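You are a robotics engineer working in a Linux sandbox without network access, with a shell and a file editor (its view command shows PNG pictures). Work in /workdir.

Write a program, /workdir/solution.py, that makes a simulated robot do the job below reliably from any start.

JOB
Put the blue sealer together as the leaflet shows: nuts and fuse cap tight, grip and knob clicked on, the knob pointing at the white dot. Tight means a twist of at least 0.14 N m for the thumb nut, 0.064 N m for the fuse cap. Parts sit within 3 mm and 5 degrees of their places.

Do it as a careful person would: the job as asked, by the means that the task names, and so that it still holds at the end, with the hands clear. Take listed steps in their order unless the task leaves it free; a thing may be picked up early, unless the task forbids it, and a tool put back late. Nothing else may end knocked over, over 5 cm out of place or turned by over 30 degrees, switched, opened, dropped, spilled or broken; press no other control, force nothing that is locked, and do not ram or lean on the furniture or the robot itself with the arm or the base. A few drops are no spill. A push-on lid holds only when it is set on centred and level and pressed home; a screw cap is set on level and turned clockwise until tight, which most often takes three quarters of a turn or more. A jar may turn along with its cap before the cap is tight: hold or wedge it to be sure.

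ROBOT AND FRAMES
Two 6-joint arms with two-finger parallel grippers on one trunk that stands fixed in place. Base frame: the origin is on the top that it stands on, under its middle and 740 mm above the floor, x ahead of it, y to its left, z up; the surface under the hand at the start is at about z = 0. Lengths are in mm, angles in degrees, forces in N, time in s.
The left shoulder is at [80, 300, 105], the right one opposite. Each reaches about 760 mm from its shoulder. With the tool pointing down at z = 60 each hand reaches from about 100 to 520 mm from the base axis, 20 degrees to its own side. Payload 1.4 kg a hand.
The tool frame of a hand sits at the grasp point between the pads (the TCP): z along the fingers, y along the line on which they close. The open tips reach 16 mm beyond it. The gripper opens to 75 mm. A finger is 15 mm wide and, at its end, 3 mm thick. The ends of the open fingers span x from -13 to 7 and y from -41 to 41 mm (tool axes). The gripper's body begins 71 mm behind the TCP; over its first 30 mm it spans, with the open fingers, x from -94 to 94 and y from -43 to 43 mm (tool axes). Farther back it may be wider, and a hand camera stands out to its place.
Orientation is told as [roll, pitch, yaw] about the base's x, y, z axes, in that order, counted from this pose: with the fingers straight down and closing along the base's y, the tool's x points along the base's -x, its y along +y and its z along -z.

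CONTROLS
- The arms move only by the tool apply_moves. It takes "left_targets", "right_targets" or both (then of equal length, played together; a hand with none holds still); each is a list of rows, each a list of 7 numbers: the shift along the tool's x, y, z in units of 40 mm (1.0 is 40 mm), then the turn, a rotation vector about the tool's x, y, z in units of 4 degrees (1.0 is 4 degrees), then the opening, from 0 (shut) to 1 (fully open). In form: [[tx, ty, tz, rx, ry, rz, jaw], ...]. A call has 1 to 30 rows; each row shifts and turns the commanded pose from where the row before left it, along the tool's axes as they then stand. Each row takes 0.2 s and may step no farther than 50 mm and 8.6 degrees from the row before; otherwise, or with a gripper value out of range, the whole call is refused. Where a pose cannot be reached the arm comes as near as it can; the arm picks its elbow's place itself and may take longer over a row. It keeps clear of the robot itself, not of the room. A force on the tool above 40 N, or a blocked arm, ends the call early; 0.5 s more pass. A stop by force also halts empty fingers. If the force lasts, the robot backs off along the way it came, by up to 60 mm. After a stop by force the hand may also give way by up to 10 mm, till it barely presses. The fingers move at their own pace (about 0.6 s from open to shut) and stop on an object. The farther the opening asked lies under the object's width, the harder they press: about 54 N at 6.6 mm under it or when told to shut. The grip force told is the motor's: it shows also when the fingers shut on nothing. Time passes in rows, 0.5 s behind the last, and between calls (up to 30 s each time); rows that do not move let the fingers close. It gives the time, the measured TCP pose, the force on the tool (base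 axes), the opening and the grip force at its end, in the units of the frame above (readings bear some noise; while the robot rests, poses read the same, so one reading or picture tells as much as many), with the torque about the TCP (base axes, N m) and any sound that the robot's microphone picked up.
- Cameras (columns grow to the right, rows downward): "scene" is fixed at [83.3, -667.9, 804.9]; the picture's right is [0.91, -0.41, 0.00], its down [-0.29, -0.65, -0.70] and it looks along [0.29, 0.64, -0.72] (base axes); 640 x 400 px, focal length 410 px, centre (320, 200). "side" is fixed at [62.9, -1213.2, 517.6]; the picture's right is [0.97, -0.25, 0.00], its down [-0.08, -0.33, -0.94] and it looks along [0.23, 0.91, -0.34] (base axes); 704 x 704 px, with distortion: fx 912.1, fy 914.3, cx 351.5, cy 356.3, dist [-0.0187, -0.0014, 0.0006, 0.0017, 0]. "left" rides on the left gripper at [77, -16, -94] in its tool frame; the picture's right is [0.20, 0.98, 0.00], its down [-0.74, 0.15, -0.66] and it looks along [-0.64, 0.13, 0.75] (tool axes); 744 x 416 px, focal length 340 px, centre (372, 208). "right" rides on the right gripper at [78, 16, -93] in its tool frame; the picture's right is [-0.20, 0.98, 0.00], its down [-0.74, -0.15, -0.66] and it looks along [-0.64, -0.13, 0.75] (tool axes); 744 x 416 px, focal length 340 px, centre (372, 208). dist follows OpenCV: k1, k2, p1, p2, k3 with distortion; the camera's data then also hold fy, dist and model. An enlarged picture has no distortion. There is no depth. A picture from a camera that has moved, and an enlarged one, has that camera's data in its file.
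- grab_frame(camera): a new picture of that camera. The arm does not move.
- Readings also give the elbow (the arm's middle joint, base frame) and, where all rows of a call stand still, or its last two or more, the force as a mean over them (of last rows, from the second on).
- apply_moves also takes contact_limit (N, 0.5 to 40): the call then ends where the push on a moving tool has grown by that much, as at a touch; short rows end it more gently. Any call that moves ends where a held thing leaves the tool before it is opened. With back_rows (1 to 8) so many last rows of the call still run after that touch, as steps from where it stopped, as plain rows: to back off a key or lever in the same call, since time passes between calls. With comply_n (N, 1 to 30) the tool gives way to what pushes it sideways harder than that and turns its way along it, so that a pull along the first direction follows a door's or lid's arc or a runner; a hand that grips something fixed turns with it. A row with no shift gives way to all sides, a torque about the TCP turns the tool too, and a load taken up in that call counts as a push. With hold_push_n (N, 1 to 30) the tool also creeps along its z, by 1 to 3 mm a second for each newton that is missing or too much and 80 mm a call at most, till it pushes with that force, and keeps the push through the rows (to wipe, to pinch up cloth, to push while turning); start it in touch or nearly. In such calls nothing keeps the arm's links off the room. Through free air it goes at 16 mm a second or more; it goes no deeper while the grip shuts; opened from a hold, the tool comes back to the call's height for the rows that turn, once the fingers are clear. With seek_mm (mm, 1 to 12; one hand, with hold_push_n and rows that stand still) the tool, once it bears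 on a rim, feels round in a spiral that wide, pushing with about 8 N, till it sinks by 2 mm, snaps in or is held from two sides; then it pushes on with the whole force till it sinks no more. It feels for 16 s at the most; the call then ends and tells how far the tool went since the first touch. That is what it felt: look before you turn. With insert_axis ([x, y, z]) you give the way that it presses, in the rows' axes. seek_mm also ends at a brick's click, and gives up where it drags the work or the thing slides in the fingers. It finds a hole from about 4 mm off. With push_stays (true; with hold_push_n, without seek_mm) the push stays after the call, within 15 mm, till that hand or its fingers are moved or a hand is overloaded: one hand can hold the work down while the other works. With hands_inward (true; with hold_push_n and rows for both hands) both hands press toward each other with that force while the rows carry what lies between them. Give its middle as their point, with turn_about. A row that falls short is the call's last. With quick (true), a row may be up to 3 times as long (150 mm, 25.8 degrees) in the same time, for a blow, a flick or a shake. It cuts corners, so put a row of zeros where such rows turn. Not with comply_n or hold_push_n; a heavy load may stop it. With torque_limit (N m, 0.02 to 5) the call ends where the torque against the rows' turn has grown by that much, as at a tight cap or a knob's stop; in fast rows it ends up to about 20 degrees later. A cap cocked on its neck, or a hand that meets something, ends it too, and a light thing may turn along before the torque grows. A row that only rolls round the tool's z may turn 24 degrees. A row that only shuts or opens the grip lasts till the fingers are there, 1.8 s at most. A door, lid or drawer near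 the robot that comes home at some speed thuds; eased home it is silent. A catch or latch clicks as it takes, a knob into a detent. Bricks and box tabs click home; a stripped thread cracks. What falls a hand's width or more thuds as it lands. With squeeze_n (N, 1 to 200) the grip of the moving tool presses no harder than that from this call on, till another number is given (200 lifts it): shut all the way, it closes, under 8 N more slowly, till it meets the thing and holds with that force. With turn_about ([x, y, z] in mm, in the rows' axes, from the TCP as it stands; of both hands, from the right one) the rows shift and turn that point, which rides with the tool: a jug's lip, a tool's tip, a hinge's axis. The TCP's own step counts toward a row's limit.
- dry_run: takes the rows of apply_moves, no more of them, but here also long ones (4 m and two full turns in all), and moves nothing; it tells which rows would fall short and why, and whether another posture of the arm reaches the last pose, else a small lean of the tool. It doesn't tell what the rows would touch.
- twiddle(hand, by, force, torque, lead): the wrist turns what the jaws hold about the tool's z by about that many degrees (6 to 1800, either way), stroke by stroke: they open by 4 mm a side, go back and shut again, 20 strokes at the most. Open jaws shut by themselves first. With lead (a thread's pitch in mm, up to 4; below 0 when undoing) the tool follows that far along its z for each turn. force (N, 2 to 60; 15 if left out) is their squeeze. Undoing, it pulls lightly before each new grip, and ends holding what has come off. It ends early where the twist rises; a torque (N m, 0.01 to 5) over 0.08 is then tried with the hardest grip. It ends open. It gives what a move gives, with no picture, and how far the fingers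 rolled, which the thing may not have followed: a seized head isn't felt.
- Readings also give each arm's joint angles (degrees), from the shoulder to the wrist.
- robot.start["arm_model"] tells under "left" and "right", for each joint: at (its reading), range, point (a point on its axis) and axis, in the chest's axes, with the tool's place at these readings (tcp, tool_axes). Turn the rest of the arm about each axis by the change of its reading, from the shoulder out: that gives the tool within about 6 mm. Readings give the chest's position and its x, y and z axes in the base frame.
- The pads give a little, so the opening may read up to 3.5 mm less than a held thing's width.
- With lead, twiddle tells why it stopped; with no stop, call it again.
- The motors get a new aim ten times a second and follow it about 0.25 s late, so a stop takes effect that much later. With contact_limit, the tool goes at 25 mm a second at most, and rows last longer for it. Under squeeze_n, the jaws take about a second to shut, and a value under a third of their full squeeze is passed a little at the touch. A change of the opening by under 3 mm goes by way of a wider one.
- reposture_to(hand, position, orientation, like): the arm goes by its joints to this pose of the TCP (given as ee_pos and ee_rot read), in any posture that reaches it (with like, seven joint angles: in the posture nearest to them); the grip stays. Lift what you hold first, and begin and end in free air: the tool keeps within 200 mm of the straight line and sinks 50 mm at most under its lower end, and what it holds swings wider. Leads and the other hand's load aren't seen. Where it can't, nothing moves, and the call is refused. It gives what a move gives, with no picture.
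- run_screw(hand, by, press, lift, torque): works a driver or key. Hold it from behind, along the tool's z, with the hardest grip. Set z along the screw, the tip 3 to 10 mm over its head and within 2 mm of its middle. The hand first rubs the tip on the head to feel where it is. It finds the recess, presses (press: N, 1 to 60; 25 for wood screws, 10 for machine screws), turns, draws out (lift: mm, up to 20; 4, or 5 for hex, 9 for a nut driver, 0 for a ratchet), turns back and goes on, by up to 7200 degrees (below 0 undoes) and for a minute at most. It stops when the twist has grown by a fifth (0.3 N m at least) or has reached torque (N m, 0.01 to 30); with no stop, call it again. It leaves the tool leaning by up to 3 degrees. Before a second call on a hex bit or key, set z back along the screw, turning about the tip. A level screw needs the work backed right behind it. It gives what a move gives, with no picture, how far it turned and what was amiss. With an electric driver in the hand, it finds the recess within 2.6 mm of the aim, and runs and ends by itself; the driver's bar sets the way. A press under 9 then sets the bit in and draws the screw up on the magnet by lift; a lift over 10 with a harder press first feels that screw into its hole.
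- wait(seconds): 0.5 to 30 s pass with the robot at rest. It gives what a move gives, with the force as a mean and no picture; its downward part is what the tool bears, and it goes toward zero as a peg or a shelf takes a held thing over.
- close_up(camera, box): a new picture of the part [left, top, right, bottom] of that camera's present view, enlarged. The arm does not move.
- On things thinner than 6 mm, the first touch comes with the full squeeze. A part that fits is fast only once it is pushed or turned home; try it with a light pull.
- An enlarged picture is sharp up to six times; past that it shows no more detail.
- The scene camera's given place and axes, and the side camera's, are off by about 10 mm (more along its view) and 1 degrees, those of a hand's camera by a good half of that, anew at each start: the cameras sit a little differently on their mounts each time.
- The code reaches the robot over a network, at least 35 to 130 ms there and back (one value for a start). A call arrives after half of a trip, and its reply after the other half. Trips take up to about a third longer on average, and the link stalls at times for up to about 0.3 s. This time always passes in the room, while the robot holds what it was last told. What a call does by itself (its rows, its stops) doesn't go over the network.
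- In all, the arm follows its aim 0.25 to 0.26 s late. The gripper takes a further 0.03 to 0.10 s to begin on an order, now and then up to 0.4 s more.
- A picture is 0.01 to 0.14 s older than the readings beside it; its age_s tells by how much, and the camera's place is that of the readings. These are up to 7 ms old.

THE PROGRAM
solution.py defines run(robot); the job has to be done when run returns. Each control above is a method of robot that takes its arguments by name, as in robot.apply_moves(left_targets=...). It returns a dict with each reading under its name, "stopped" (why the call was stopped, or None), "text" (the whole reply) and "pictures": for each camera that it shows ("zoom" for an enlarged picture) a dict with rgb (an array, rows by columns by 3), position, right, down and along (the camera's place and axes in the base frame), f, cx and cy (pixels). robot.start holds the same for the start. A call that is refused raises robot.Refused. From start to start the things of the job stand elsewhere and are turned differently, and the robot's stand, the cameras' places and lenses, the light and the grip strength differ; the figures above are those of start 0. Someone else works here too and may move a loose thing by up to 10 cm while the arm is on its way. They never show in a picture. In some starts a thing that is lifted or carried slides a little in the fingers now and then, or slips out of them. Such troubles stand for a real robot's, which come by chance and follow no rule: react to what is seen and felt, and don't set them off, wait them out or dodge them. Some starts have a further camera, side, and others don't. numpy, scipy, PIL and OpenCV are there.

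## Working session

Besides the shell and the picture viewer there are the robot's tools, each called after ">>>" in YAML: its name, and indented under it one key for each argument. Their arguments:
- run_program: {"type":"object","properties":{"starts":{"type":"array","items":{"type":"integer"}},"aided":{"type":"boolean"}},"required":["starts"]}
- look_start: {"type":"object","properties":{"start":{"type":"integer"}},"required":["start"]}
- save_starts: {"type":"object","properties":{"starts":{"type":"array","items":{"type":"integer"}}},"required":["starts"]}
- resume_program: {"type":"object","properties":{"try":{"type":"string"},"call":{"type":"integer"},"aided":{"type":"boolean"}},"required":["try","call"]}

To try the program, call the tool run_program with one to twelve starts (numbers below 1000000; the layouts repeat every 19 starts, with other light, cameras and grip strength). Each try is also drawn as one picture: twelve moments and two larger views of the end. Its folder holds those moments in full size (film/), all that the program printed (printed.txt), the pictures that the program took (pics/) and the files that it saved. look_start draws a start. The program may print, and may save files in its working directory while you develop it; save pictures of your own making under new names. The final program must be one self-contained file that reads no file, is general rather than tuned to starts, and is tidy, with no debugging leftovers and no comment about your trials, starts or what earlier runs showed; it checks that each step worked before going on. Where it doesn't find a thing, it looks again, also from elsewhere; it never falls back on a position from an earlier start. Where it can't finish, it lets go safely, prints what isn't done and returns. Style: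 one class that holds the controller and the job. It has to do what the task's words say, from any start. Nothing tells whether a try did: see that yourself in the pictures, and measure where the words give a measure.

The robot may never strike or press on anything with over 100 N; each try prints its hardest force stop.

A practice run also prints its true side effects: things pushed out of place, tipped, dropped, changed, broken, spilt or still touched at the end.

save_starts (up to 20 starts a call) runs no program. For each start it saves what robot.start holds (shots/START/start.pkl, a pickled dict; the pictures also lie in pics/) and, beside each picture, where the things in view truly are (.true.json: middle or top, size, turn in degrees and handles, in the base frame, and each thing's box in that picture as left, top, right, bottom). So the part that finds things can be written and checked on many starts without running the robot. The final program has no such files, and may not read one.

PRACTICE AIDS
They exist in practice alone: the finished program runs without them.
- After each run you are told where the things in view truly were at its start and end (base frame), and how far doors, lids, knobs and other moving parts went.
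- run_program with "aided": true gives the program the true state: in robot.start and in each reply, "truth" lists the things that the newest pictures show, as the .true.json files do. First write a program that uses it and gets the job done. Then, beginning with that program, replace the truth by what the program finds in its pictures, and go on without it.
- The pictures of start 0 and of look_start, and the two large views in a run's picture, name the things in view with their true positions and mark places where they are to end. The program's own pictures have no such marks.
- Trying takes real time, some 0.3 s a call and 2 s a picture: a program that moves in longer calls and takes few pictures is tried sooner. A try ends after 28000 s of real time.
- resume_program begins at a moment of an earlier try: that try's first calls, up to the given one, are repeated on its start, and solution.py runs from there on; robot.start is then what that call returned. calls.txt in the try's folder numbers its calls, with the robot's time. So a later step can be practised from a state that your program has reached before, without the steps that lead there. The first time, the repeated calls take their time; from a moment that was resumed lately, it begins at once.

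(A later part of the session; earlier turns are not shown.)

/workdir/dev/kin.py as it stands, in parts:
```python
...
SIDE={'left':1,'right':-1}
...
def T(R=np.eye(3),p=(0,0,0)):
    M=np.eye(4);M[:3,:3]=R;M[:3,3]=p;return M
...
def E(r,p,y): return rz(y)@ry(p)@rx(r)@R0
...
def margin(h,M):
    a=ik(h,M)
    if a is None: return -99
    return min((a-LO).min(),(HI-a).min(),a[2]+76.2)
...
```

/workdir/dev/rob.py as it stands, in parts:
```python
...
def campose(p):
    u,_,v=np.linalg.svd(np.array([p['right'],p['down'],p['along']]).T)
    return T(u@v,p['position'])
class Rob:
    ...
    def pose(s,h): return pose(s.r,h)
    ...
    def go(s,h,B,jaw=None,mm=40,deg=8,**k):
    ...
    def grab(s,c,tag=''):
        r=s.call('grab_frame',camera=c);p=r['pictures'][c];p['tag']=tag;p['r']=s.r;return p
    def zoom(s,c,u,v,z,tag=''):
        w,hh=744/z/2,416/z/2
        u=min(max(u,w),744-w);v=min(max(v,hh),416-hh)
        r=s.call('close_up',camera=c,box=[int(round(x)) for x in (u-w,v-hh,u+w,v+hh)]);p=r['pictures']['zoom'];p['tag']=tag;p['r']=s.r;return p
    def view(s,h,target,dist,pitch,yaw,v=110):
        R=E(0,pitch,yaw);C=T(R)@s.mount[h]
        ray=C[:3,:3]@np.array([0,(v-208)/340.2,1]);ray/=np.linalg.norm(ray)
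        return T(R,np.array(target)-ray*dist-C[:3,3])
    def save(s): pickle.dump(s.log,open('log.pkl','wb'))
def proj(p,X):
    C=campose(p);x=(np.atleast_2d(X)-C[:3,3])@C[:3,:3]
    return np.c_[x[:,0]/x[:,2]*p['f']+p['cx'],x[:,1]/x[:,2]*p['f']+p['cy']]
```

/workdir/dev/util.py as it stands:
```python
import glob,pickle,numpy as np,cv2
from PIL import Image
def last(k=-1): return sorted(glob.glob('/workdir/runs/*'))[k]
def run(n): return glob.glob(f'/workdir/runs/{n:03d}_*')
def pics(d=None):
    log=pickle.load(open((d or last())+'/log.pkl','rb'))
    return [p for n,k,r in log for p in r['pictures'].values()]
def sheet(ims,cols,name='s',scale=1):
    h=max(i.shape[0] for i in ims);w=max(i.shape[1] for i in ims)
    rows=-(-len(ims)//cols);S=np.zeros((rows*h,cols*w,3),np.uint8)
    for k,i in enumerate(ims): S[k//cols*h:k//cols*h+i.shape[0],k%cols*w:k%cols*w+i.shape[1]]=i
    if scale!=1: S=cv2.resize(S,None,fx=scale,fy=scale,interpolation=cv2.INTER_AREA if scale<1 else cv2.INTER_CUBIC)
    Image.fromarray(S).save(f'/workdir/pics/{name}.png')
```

View /workdir/pics/s.png

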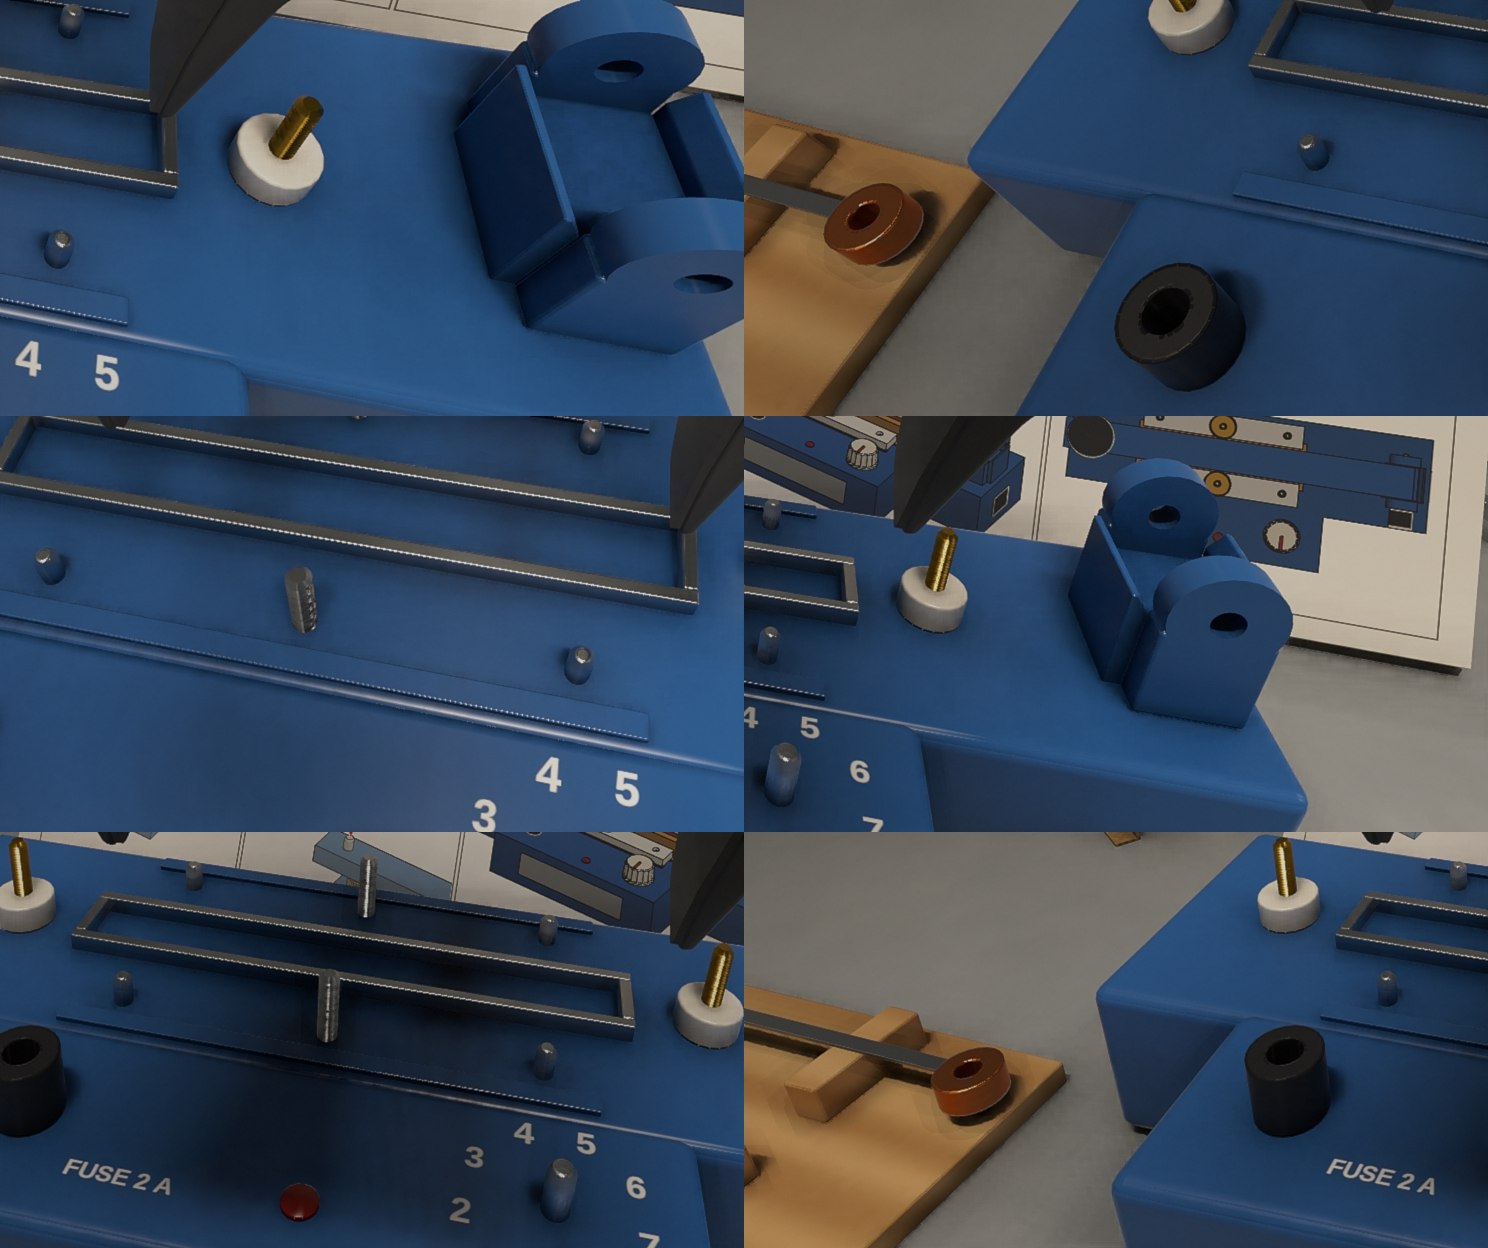

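```bash
cd /workdir; cat > solution.py <<'E'
import sys; sys.path.insert(0,'/workdir/dev')
from rob import *
PARTS=[('left','bar',(60,463,7),150),('left','elem',(392,503,18),230),('left','cover',(574,512,8),150),('left','fuse',(330,566,24),50),('left','arm',(220,190,23),300),('left','pin',(143,248,7),80),
('right','strip',(403,-23,4),150),('right','nut',(293,-29,9),40),('right','cap',(173,-74,11),40),('right','knob',(381,-129,9),45),('right','grip',(228,-15,13),60)]
def plan(b):
    for h,n,c,size in PARTS:
        c=np.array(c,float);az=np.degrees(np.arctan2(c[1]-300*SIDE[h],c[0]-60))
        if n=='pin': az=-20
        for pitch,yaw in ((0,az),(-35,az),(-10,az-60*SIDE[h])):
            for dp in (0,-8,-16,-24):
                M=b.view(h,c,max(170,size*0.8),pitch+dp,yaw,v=90 if pitch>-20 else 110)
                if margin(h,M)>1: break
            ok=margin(h,M)>1 and M[2,3]>65
            print(n,pitch+dp,round(yaw),M[:3,3].round(),ok)
            if ok: yield h,n,c,size,M
def run(robot):
    b=Rob(robot);lasth='left'
    for h,n,c,size,M in plan(b):
        if h!=lasth: b.go('left',T(E(0,0,45),(250,500,130)));lasth=h
        A=b.pose(h);A[2,3]=max(A[2,3],120);b.go(h,A)
        A=M.copy();A[2,3]=max(A[2,3],120);b.go(h,A)
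        b.go(h,M)
        p=b.grab(h,n+'_wide')
        u,v=proj(p,c)[0];d=np.linalg.norm(c-p['position'])
        b.zoom(h,u,v,float(np.clip(416/((size*0.8+25)*340/d),1.3,6)),n)
    b.save()
E
python3 - <<'E'
exec(open('solution.py').read())
class R: start=pickle.load(open('shots/5/start.pkl','rb'))
list(plan(Rob(R)))
E
```

```text
bar 0 90 [ 57. 478.  70.] True
bar -35 90 [ 58. 434.  60.] False
bar -10 30 [ 61. 468.  72.] True
elem 0 31 [399. 510.  94.] True
elem -35 31 [357. 482.  78.] True
elem -10 -29 [390. 507.  95.] True
cover -24 22 [561. 510.  72.] True
cover -35 22 [547. 503.  61.] False
cover -34 -38 [558. 529.  69.] False
fuse 0 45 [338. 579.  87.] True
fuse -35 45 [308. 547.  77.] True
fuse -10 -15 [334. 568.  89.] True
arm 0 -35 [210. 194. 151.] True
arm -35 -35 [144. 237. 111.] True
arm -10 -95 [221. 223. 148.] True
pin 0 -20 [158. 246.  70.] True
pin -35 -20 [116. 259.  60.] False
pin -10 -80 [147. 245.  72.] True
strip -8 39 [409. -22.  69.] True
strip -35 39 [381. -43.  57.] False
strip -10 99 [406. -19.  69.] True
nut 0 49 [305. -20.  73.] True
nut -35 49 [275. -52.  62.] False
nut -10 109 [295. -25.  74.] True
cap 0 63 [182. -63.  75.] True
cap -35 63 [ 161. -101.   64.] False
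cap -10 123 [174. -70.  76.] True
knob 0 28 [ 395. -125.   73.] True
knob -35 28 [ 356. -144.   62.] False
knob -10 88 [ 384. -126.   74.] True
grip 0 59 [238.  -4.  77.] True
grip -35 59 [214. -41.  66.] True
grip -10 119 [229. -11.  78.] True
```

```bash
cd /workdir; sed -i 's/M\[2,3\]>65/M[2,3]>55/; /print(n,pitch/d' solution.py
```

```text
(no output)
```

>>> run_program:
  starts: [5]

```text
start 5: the program ran to its end; ended at 133 s after 161 calls; force stops 0; side effects: none; picture: runs/006_start5/film.png
truly, at the start (base frame, mm): sealer base middle [409.0, 231.0, 45.0], turned -90.0 degrees; insulating bar middle [60.0, 463.0, 7.0], turned -107.0 degrees; heating element middle [392.0, 503.0, 18.0], turned -93.0 degrees; strip cover middle [574.0, 512.0, 8.0], turned 54.0 degrees; clamp strip middle [403.0, -23.0, 4.0], turned -89.0 degrees; clamp strip middle [553.0, -106.0, 4.0], turned 29.0 degrees; pressure arm middle [220.0, 190.0, 23.0], turned -91.0 degrees; hinge pin middle [143.0, 248.0, 7.0], turned 125.0 degrees; thumb nut middle [284.0, 72.0, 9.0], turned 107.0 degrees; thumb nut middle [293.0, -29.0, 9.0], turned 70.0 degrees; thumb nut middle [327.0, 49.0, 9.0], turned -178.0 degrees; thumb nut middle [267.0, 122.0, 9.0], turned -127.0 degrees; fuse cap middle [173.0, -74.0, 11.0], turned 77.0 degrees; timer knob middle [381.0, -129.0, 9.0], turned -2.0 degrees; palm grip middle [228.0, -15.0, 13.0], turned -63.0 degrees; black divider middle [393.0, -267.0, 20.0], turned -90.0 degrees
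truly, at the end (base frame, mm): sealer base middle [409.0, 231.0, 45.0], turned -90.0 degrees; insulating bar middle [60.0, 463.0, 7.0], turned -107.0 degrees; heating element middle [392.0, 503.0, 18.0], turned -93.0 degrees; strip cover middle [574.0, 512.0, 8.0], turned 54.0 degrees; clamp strip middle [403.0, -23.0, 4.0], turned -89.0 degrees; clamp strip middle [553.0, -106.0, 4.0], turned 29.0 degrees; pressure arm middle [220.0, 190.0, 23.0], turned -91.0 degrees; hinge pin middle [143.0, 248.0, 7.0], turned 125.0 degrees; thumb nut middle [284.0, 72.0, 9.0], turned 107.0 degrees; thumb nut middle [293.0, -29.0, 9.0], turned 70.0 degrees; thumb nut middle [327.0, 49.0, 9.0], turned -178.0 degrees; thumb nut middle [267.0, 122.0, 9.0], turned -127.0 degrees; fuse cap middle [173.0, -74.0, 11.0], turned 77.0 degrees; timer knob middle [381.0, -129.0, 9.0], turned -2.0 degrees; palm grip middle [228.0, -15.0, 13.0], turned -63.0 degrees; cream divider middle [273.0, -267.0, 20.0], turned -90.0 degrees
e arm would meet the robot's body; short by 31.0 mm and 5.0 degrees)
left hand out of reach, approached as far as the arm can row 1 (row 1: the arm would meet the robot's body; short by 2.0 mm and 7.0 degrees)
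left hand out of reach, approached as far as the arm can row 1 (row 1: the arm would meet the robot's body; short by 7.0 mm and 8.0 degrees)
left hand out of reach, approached as far as the arm can row 1 (row 1: joint 4 at its end (1 is at the shoulder); short by 5.0 mm and 0.0 degrees)
left hand out of reach, approached as far as the arm can row 6 (row 6: joint 4 at its end (1 is at the shoulder); short by 5.0 mm and 1.0 degrees)
left hand out of reach, approached as far as the arm can row 1 (row 1: the arm can't take that pose from this posture; short by 5.0 mm and 0.0 degrees)
left hand out of reach, approached as far as the arm can row 6 (row 6: joint 4 at its end (1 is at the shoulder); short by 4.0 mm and 1.0 degrees)
STOP stopped in row 2 (left hand): the arm was blocked (hand on something outside); the commanded pose is now the measured one
left hand out of reach, approached as far as the arm can row 4 (row 4: the arm would meet the robot's body; short by 4.0 mm and 2.0 degrees)
left hand out of reach, approached as far as the arm can row 1 (row 1: the arm would meet the robot's body; short by 13.0 mm and 5.0 degrees)
left hand out of reach, approached as far as the arm can row 1 (row 1: the arm would meet the robot's body; short by 7.0 mm and 7.0 degrees)
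left hand out of reach, approached as far as the arm can row 2 (row 2: the arm would meet the robot's body; short by 10.0 mm and 0.0 degrees)
left hand out of reach, approached as far as the arm can row 1 (row 1: the arm would meet the robot's body; short by 19.0 mm and 0.0 degrees)
left hand out of reach, approached as far as the arm can row 3 (row 3: the arm would meet the robot's body; short by 4.0 mm and 7.0 degrees)
left hand out of reach, approached as far as the arm can row 1 (row 1: the arm would meet the robot's body; short by 7.0 mm and 7.0 degrees)
left hand out of reach, approached as far as the arm can row 1 (row 1: the arm would meet the robot's body; short by 25.0 mm and 7.0 degrees)
right hand out of reach, approached as far as the arm can row 2 (row 2: joint 4 at its end (1 is at the shoulder); short by 10.0 mm and 0.0 degrees)
right hand out of reach, approached as far as the arm can row 2 (row 2: joint 4 at its end (1 is at the shoulder); short by 5.0 mm and 0.0 degrees)
```

```bash
cd /workdir/dev; python3 -c "
from util import *
P=[p for p in pics() if 'wide' not in p['tag']];print([p['tag'] for p in P])
g=lambda p:(255*(p['rgb'][::-1,::-1]/255.)**0.7).astype(np.uint8)
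sheet([g(p) for p in P[:18]],3,'s',0.8);sheet([g(p) for p in P[18:]],3,'s2',0.8)"
```

```text
['bar', 'bar', 'bar', 'elem', 'elem', 'elem', 'cover', 'cover', 'fuse', 'fuse', 'fuse', 'arm', 'arm', 'arm', 'pin', 'pin', 'pin', 'strip', 'strip', 'strip', 'nut', 'nut', 'nut', 'cap', 'cap', 'cap', 'knob', 'knob', 'knob', 'grip', 'grip', 'grip']
```

View /workdir/pics/s.png

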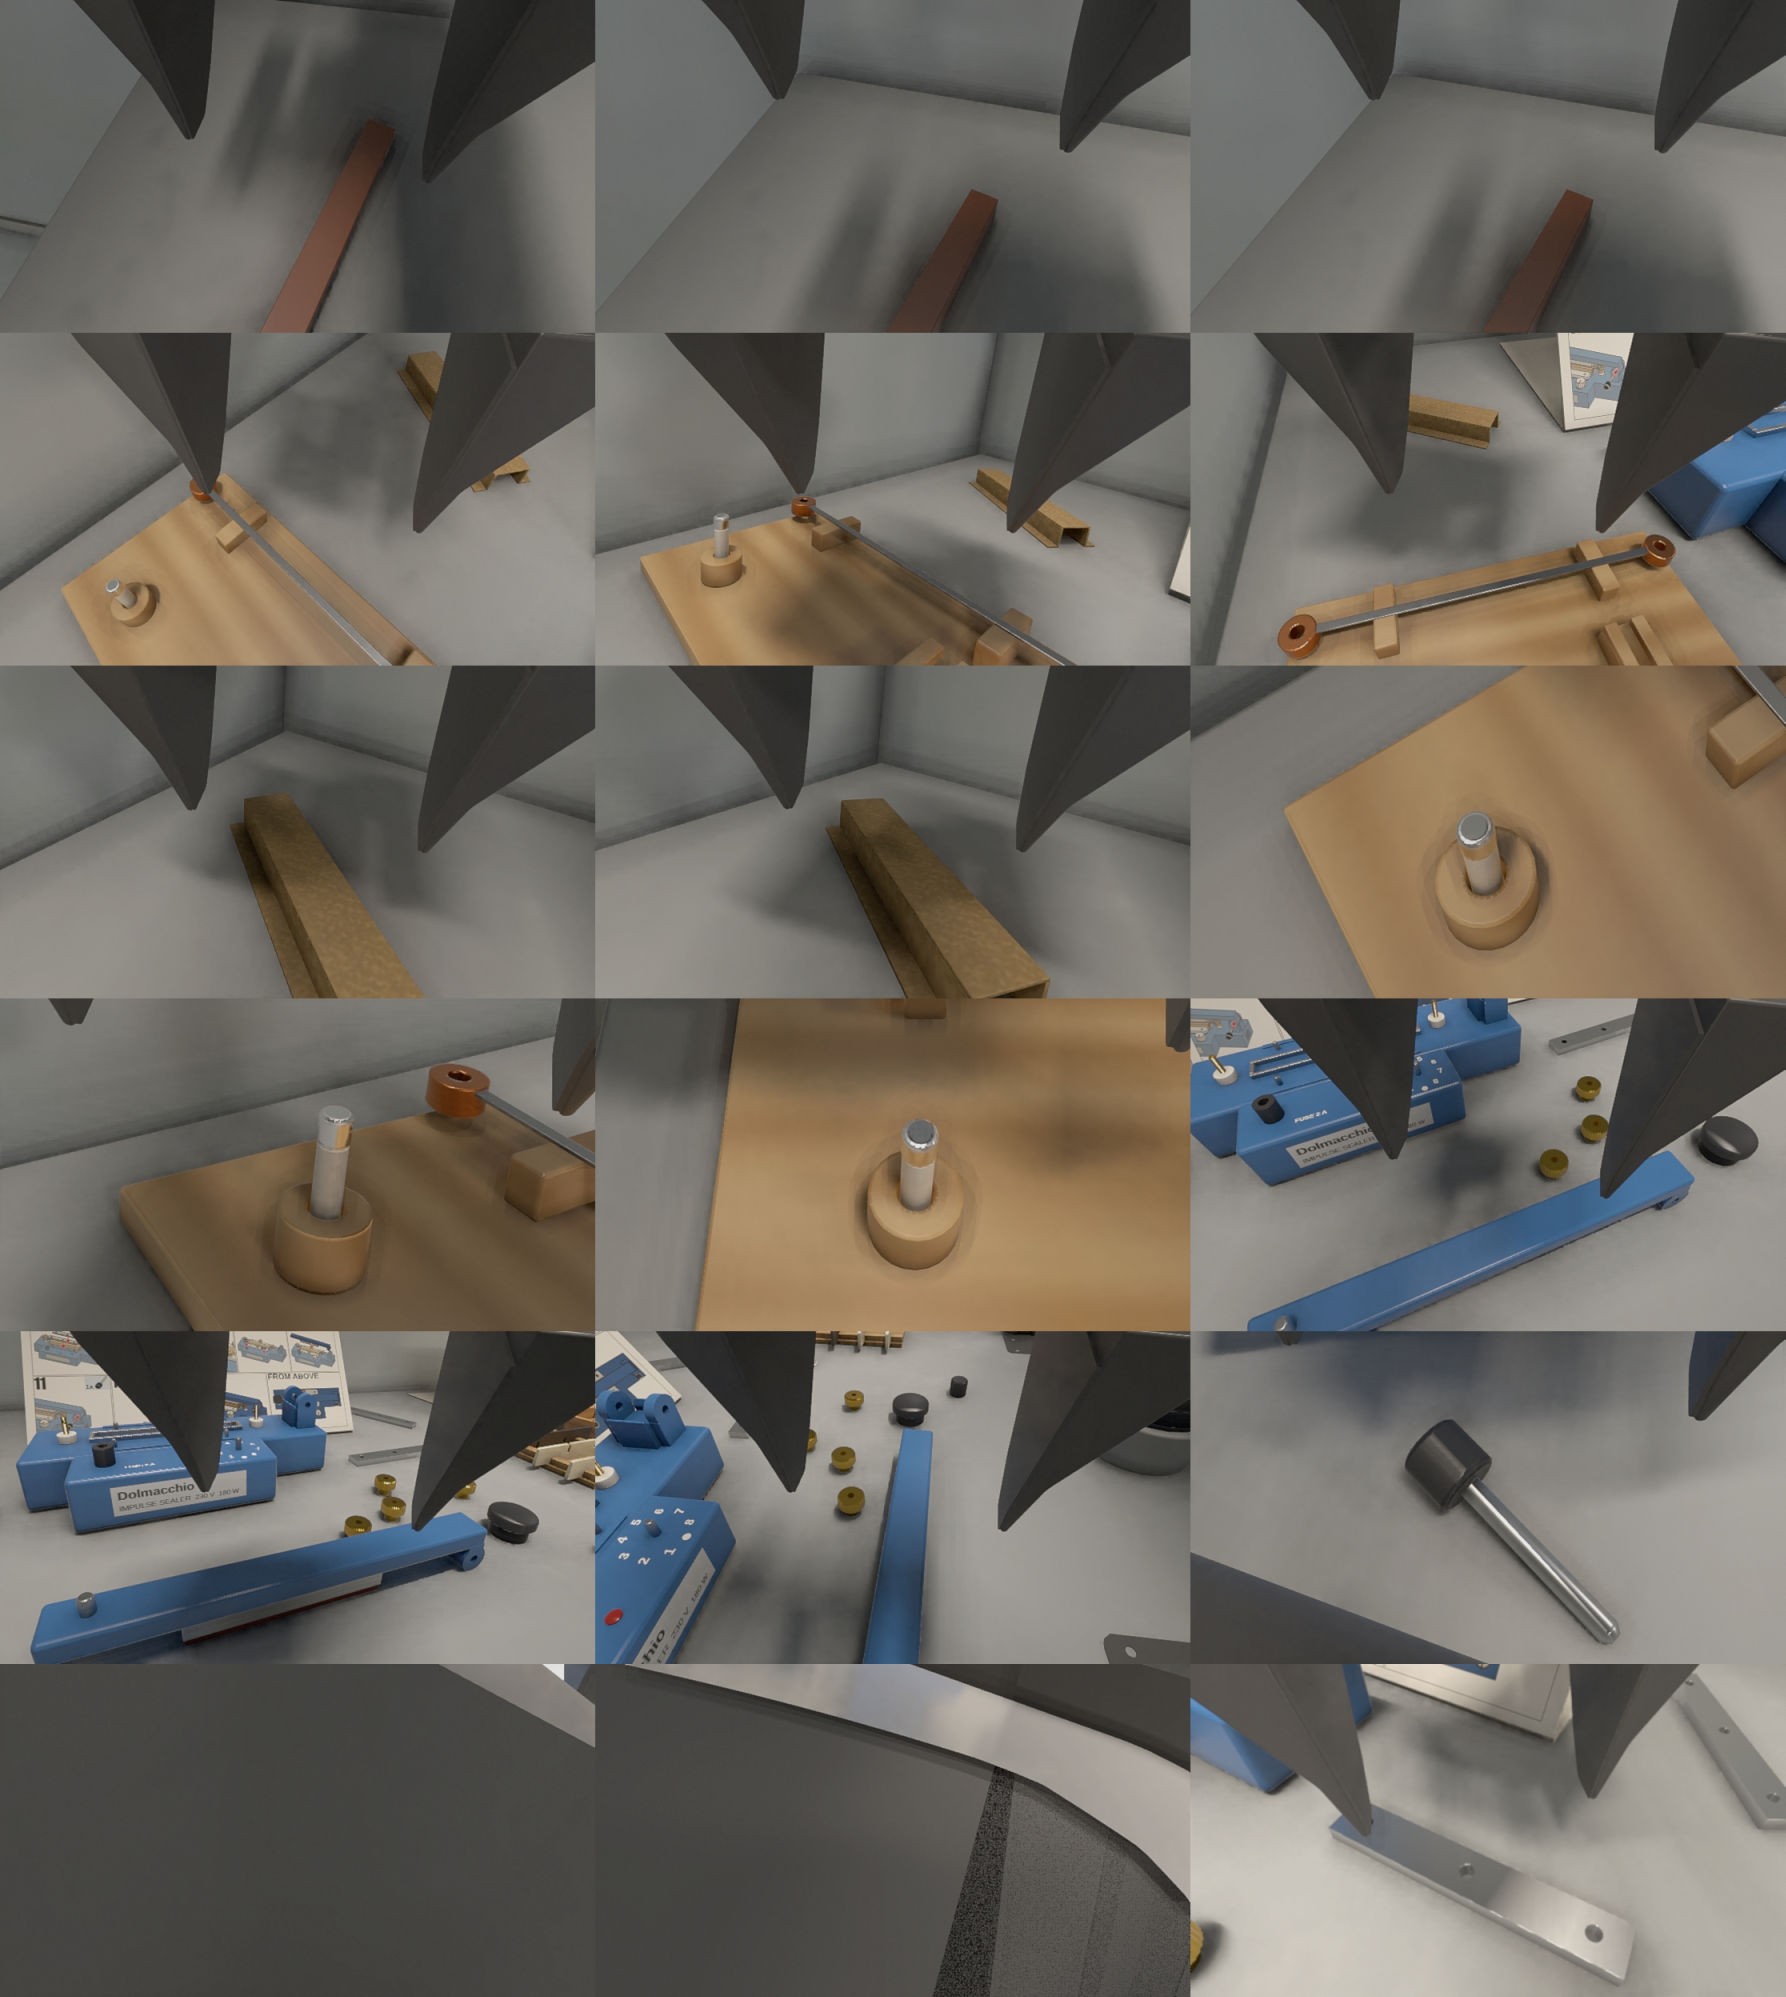

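View /workdir/pics/s2.png

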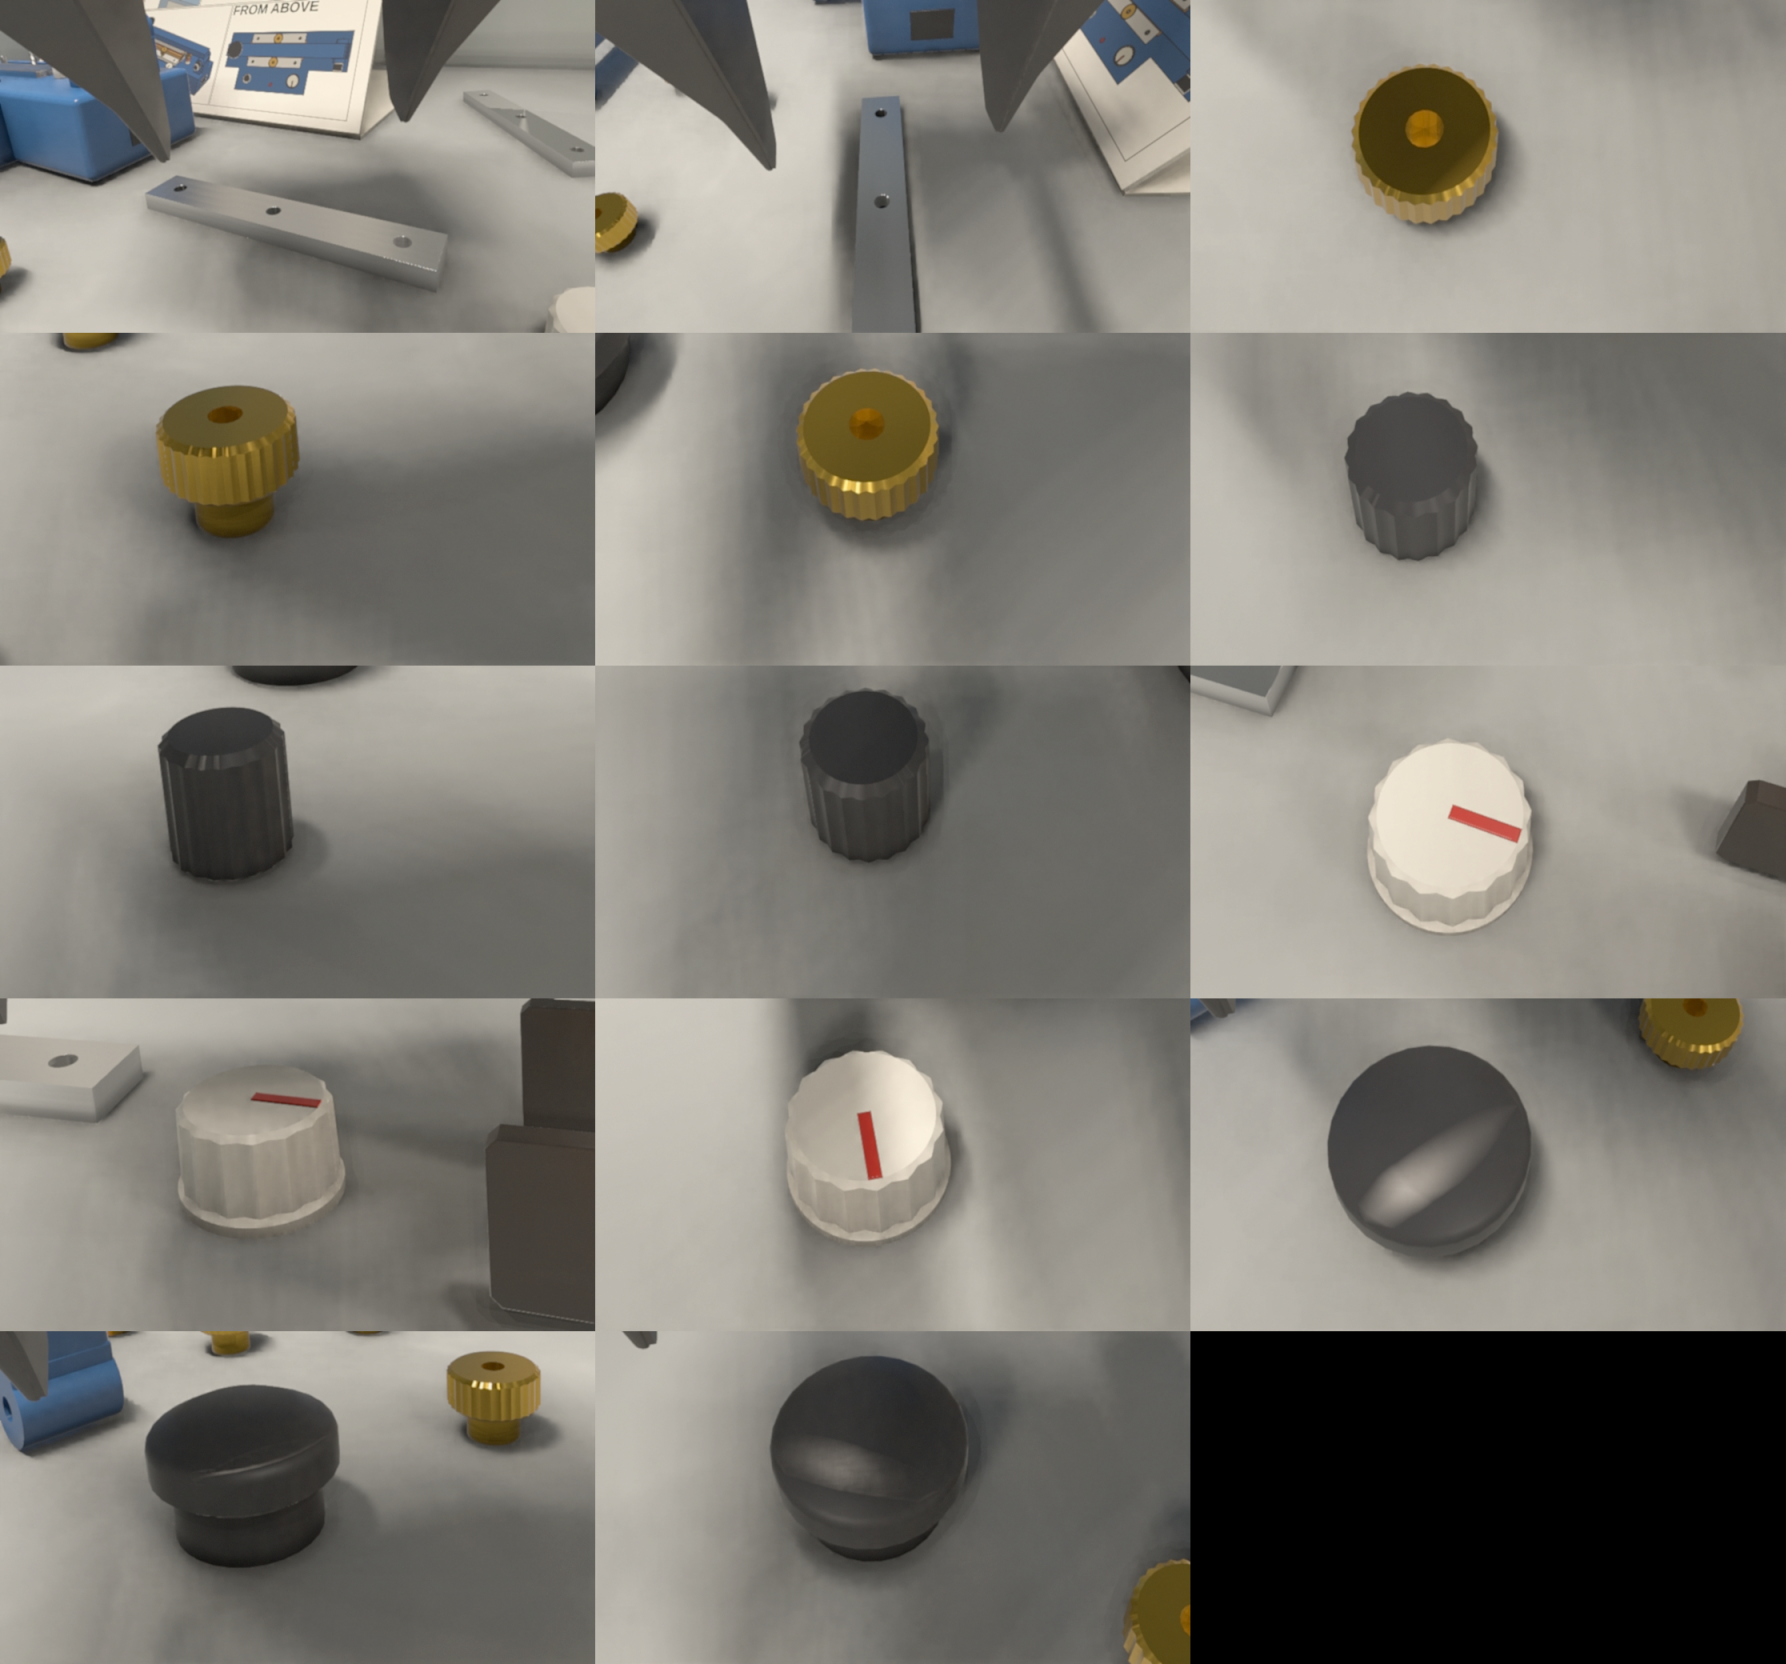

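```bash
cd /workdir/dev; cat > tri.py <<'E'
from util import *; from rob import *
from scipy.optimize import least_squares
np.set_printoptions(precision=1,suppress=True)
P=pics(run(5)[0])
obs=[]
def add(i,d,ox=0,oy=0,flip=False):
    for k,(u,v) in d.items():
        u-=ox;v-=oy
        if flip:u,v=743-u,415-v
        obs.append((i,k,u+.5,v+.5))
add(0,dict(rs=(209,128),ls=(541,183),fh=(538,54),ns=(397,111),fs=(376,190),n5=(281,36),n4=(308,41),n6=(258,11),n3=(330,23)))
add(4,dict(led=(1142,37),dot=(1051,1),ks=(1047,48),fh=(1241,90),rs=(990,126),ls=(1243,164),n5=(1038,66),n4=(1057,68),n1=(1071,12),n6=(1019,50),n3=(1080,55),n2=(1082,35),n7=(1016,22),n8=(1029,5)),744)
add(8,dict(dot=(245,441),n1=(269,437),n2=(293,452),n3=(309,476),n4=(306,501),n5=(284,514),n6=(258,510),n7=(240,489),n8=(234,461),ks=(266,486),ls=(617,456),rs=(285,616),fs=(440,579),ns=(405,503)),0,416)
add(12,dict(led=(1031,456),dot=(1002,525),n1=(1011,513),n2=(1032,510),n3=(1053,518),n4=(1063,535),n5=(1059,551),n6=(1043,561),n7=(1021,558),n8=(1006,543),ks=(1031,544),rs=(1104,618)),744,416)
add(16,dict(led=(447,882),fh=(494,990),ls=(437,1073),rs=(196,847),n4=(349,847),n3=(381,849),ns=(381,960),fs=(316,1009)),0,832)
add(20,dict(led=(1182,941),dot=(1213,856),fh=(1162,1024),ls=(1084,1058),n1=(1200,878),n2=(1177,894),n3=(1152,891),n4=(1134,872),n5=(1135,846),ks=(1173,866)),744,832)
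add(1,dict(rs=(311,103),ri=(277,146),n4=(29,359),n5=(106,373),dnr=(62,236),dfr=(70,10),fnr=(177,174),ffr=(163,100),hf=(619,71),hn=(703,284),wl1=(521,66),wl2=(573,227),wr1=(704,94),cb1=(527,325),cb2=(673,353),rn1=(128,297),rn2=(128,324)),0,0,True)
add(3,dict(fh=(1166,312),dnl=(1310,143),fnl=(1252,56),ffl=(1298,2),rn3=(1244,173),rn4=(1233,195)),744,0,True)
add(2,dict(ns=(298,575),dnr=(580,653),dnl=(46,554),dfr=(592,426),n4=(549,775),n5=(627,790),fnr=(698,600),rn1=(647,713),rn2=(648,741)),0,416,True)
add(5,dict(rs=(947,533),ri=(934,586),dfr=(771,505),dnr=(768,631),ks=(786,752),n5=(810,727),n6=(859,772),fnr=(858,602),ffr=(849,558),hf=(1164,515),hn=(1229,623),wl1=(1102,512),wl2=(1138,598),cb1=(1136,713),cb2=(1244,727),rn2=(824,695)),744,416,True)
add(6,dict(ls=(17,842),rs=(724,949),ri=(713,1000),fs=(368,859),ns=(328,975),dfl=(194,865),dfr=(549,920),dnl=(122,975),dnr=(545,1047),fnl=(72,933),ffl=(103,895),fnr=(633,1019),ffr=(627,975),led=(299,1201),ks=(561,1168),n2=(460,1210),n3=(474,1157),n4=(524,1133),n5=(586,1144),n6=(636,1187),fh=(16,1051),rn2=(600,1112),rn4=(57,1018)),0,832,True)
add(7,dict(ls=(1282,842),li=(1288,892),fh=(1285,1052),dnl=(1386,975),dfl=(1458,865),fnl=(1336,933),ffl=(1367,895),rn4=(1321,1018)),744,832,True)
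keys=sorted(set(o[1] for o in obs));B=T(rz(-90),(409,231,0))
def res(x):
    X=x[:3*len(keys)].reshape(-1,3);D=x[3*len(keys):].reshape(-1,6);r=[]
    for i,k,u,v in obs:
        p=P[i];C=inv(B)@campose(p)@T(Rot.from_rotvec(D[i//4,:3]).as_matrix(),D[i//4,3:])
        c=C[:3,:3].T@(X[keys.index(k)]-C[:3,3])
        r+=[c[0]/c[2]*p['f']+p['cx']-u,c[1]/c[2]*p['f']+p['cy']-v]
    g=lambda k:X[keys.index(k)]
    zs=[g(k)[2] for k in keys if k[0]=='n' and k[1].isdigit()]
    return np.r_[r,D[:,:3].ravel()/.04,D[:,3:].ravel()/6,10*(np.array(zs)-np.mean(zs)),10*(g('rs')-g('ls')-[184,0,0]),10*(g('fs')-g('ns'))[2]]
x=np.r_[np.tile([0,0,50.],len(keys)),np.zeros(36)]
s=least_squares(res,x,loss='soft_l1');X=s.x[:3*len(keys)].reshape(-1,3)
print(np.abs(res(s.x)[:2*len(obs)]).mean())
o=X[keys.index('rs')]/2+X[keys.index('ls')]/2;o[2]=X[keys.index('n4')][2];print(o)
print('; '.join(f'{k} {v-o}' for k,v in zip(keys,X)))
D=s.x[3*len(keys):].reshape(-1,6);print(np.c_[np.degrees(D[:,:3]),D[:,3:]])
pickle.dump([inv(T(p=o))@inv(B)@campose(P[4*i])@T(Rot.from_rotvec(D[i,:3]).as_matrix(),D[i,3:]) for i in range(6)],open('cams5.pkl','wb'))
E
python3 tri.py
```

```text
0.8338330989332069
[-15.6  24.   46.4]
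cb1 [135.5 -22.1  -2. ]; cb2 [156.9 -23.9   1.1]; dfl [-11356.5  31109.2 -21884. ]; dfr [52.  28.1  4.4]; dnl [-53.  -24.3   6.2]; dnr [ 51.1 -25.1   6.7]; dot [ 53.6 -82.5   0. ]; ffl [-72.2   7.7   4.8]; ffr [72.   8.6  4.9]; fh [-59.2 -61.8  15.3]; fnl [-76.2  -4.7   0.3]; fnr [72.7 -9.6  6.2]; fs [-0.6 27.3 16.8]; hf [145.1  13.3  29.4]; hn [144.1 -25.2  29.7]; ks [ 54.  -62.6  11.3]; led [  3.8 -72.2   0.2]; li [-840.5 1229.2 -963.9]; ls [-92.   -0.   23.7]; n1 [ 42.8 -78.2   0. ]; n2 [ 35.6 -67.    0. ]; n3 [ 37.2 -54.    0. ]; n4 [ 47.6 -44.9   0. ]; n5 [ 60.8 -44.8   0. ]; n6 [ 70.9 -53.7   0. ]; n7 [ 72.4 -66.7   0. ]; n8 [ 64.9 -78.2   0. ]; ns [ -1.2 -24.5  16.8]; ri [92.3  0.9  6.6]; rn1 [ 116037.8  223521.8 -549957.3]; rn2 [ 64.2 -36.4   1.3]; rn3 [ 315.  -324.9  722.8]; rn4 [-65.9 -34.7  -0.9]; rs [92.   0.  23.7]; wl1 [129.8  12.9  27.5]; wl2 [129.5 -17.6  26.8]; wr1 [ -63.8 -182.   278.6]
[[-1.5 -0.4  1.3  2.6 -0.4  2.5]
 [-0.6 -0.2  1.   3.8  1.4  0.3]
 [-0.7 -0.4  1.7  0.6  3.7  3.4]
 [ 0.8  0.9  2.5 -4.6  7.1  5.7]
 [-1.   0.1  1.4  0.8 -0.3  2. ]
 [-0.7 -0.8  0.5  5.6  2.3 -0.2]]
```

```bash
cd /workdir/dev; python3 -c "
from util import *
P=pics(run(5)[0])
ims=[P[8]['rgb'][0:100,170:330],P[1]['rgb'][220:320,400:560]]
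for i in (0,3,9,13):
    s=pickle.load(open(f'../shots/{i}/start.pkl','rb'));ims.append(s['pictures']['right']['rgb'][100:200,200:360])
sheet([cv2.resize(i,None,fx=3,fy=3,interpolation=cv2.INTER_NEAREST) for i in ims],3)
print(P[8]['rgb'][40,190:210].T)
S=[pickle.load(open(f'../shots/{i}/start.pkl','rb'))['pictures'] for i in range(19)]
sheet([S[i][h]['rgb'] for i in range(10) for h in ('left','right')],4,'s2',0.55)
"
```

```text
[[106 105 105 107 105  77  49  38  36  34  36  36  35  35  35  35  36  35
   36  37]
 [102 102 102 105 106  82  61  57  59  61  65  66  67  67  67  67  68  68
   68  69]
 [ 96  95  95  99 106  92  80  83  90  95 101 103 104 105 105 105 106 106
  107 108]]
```

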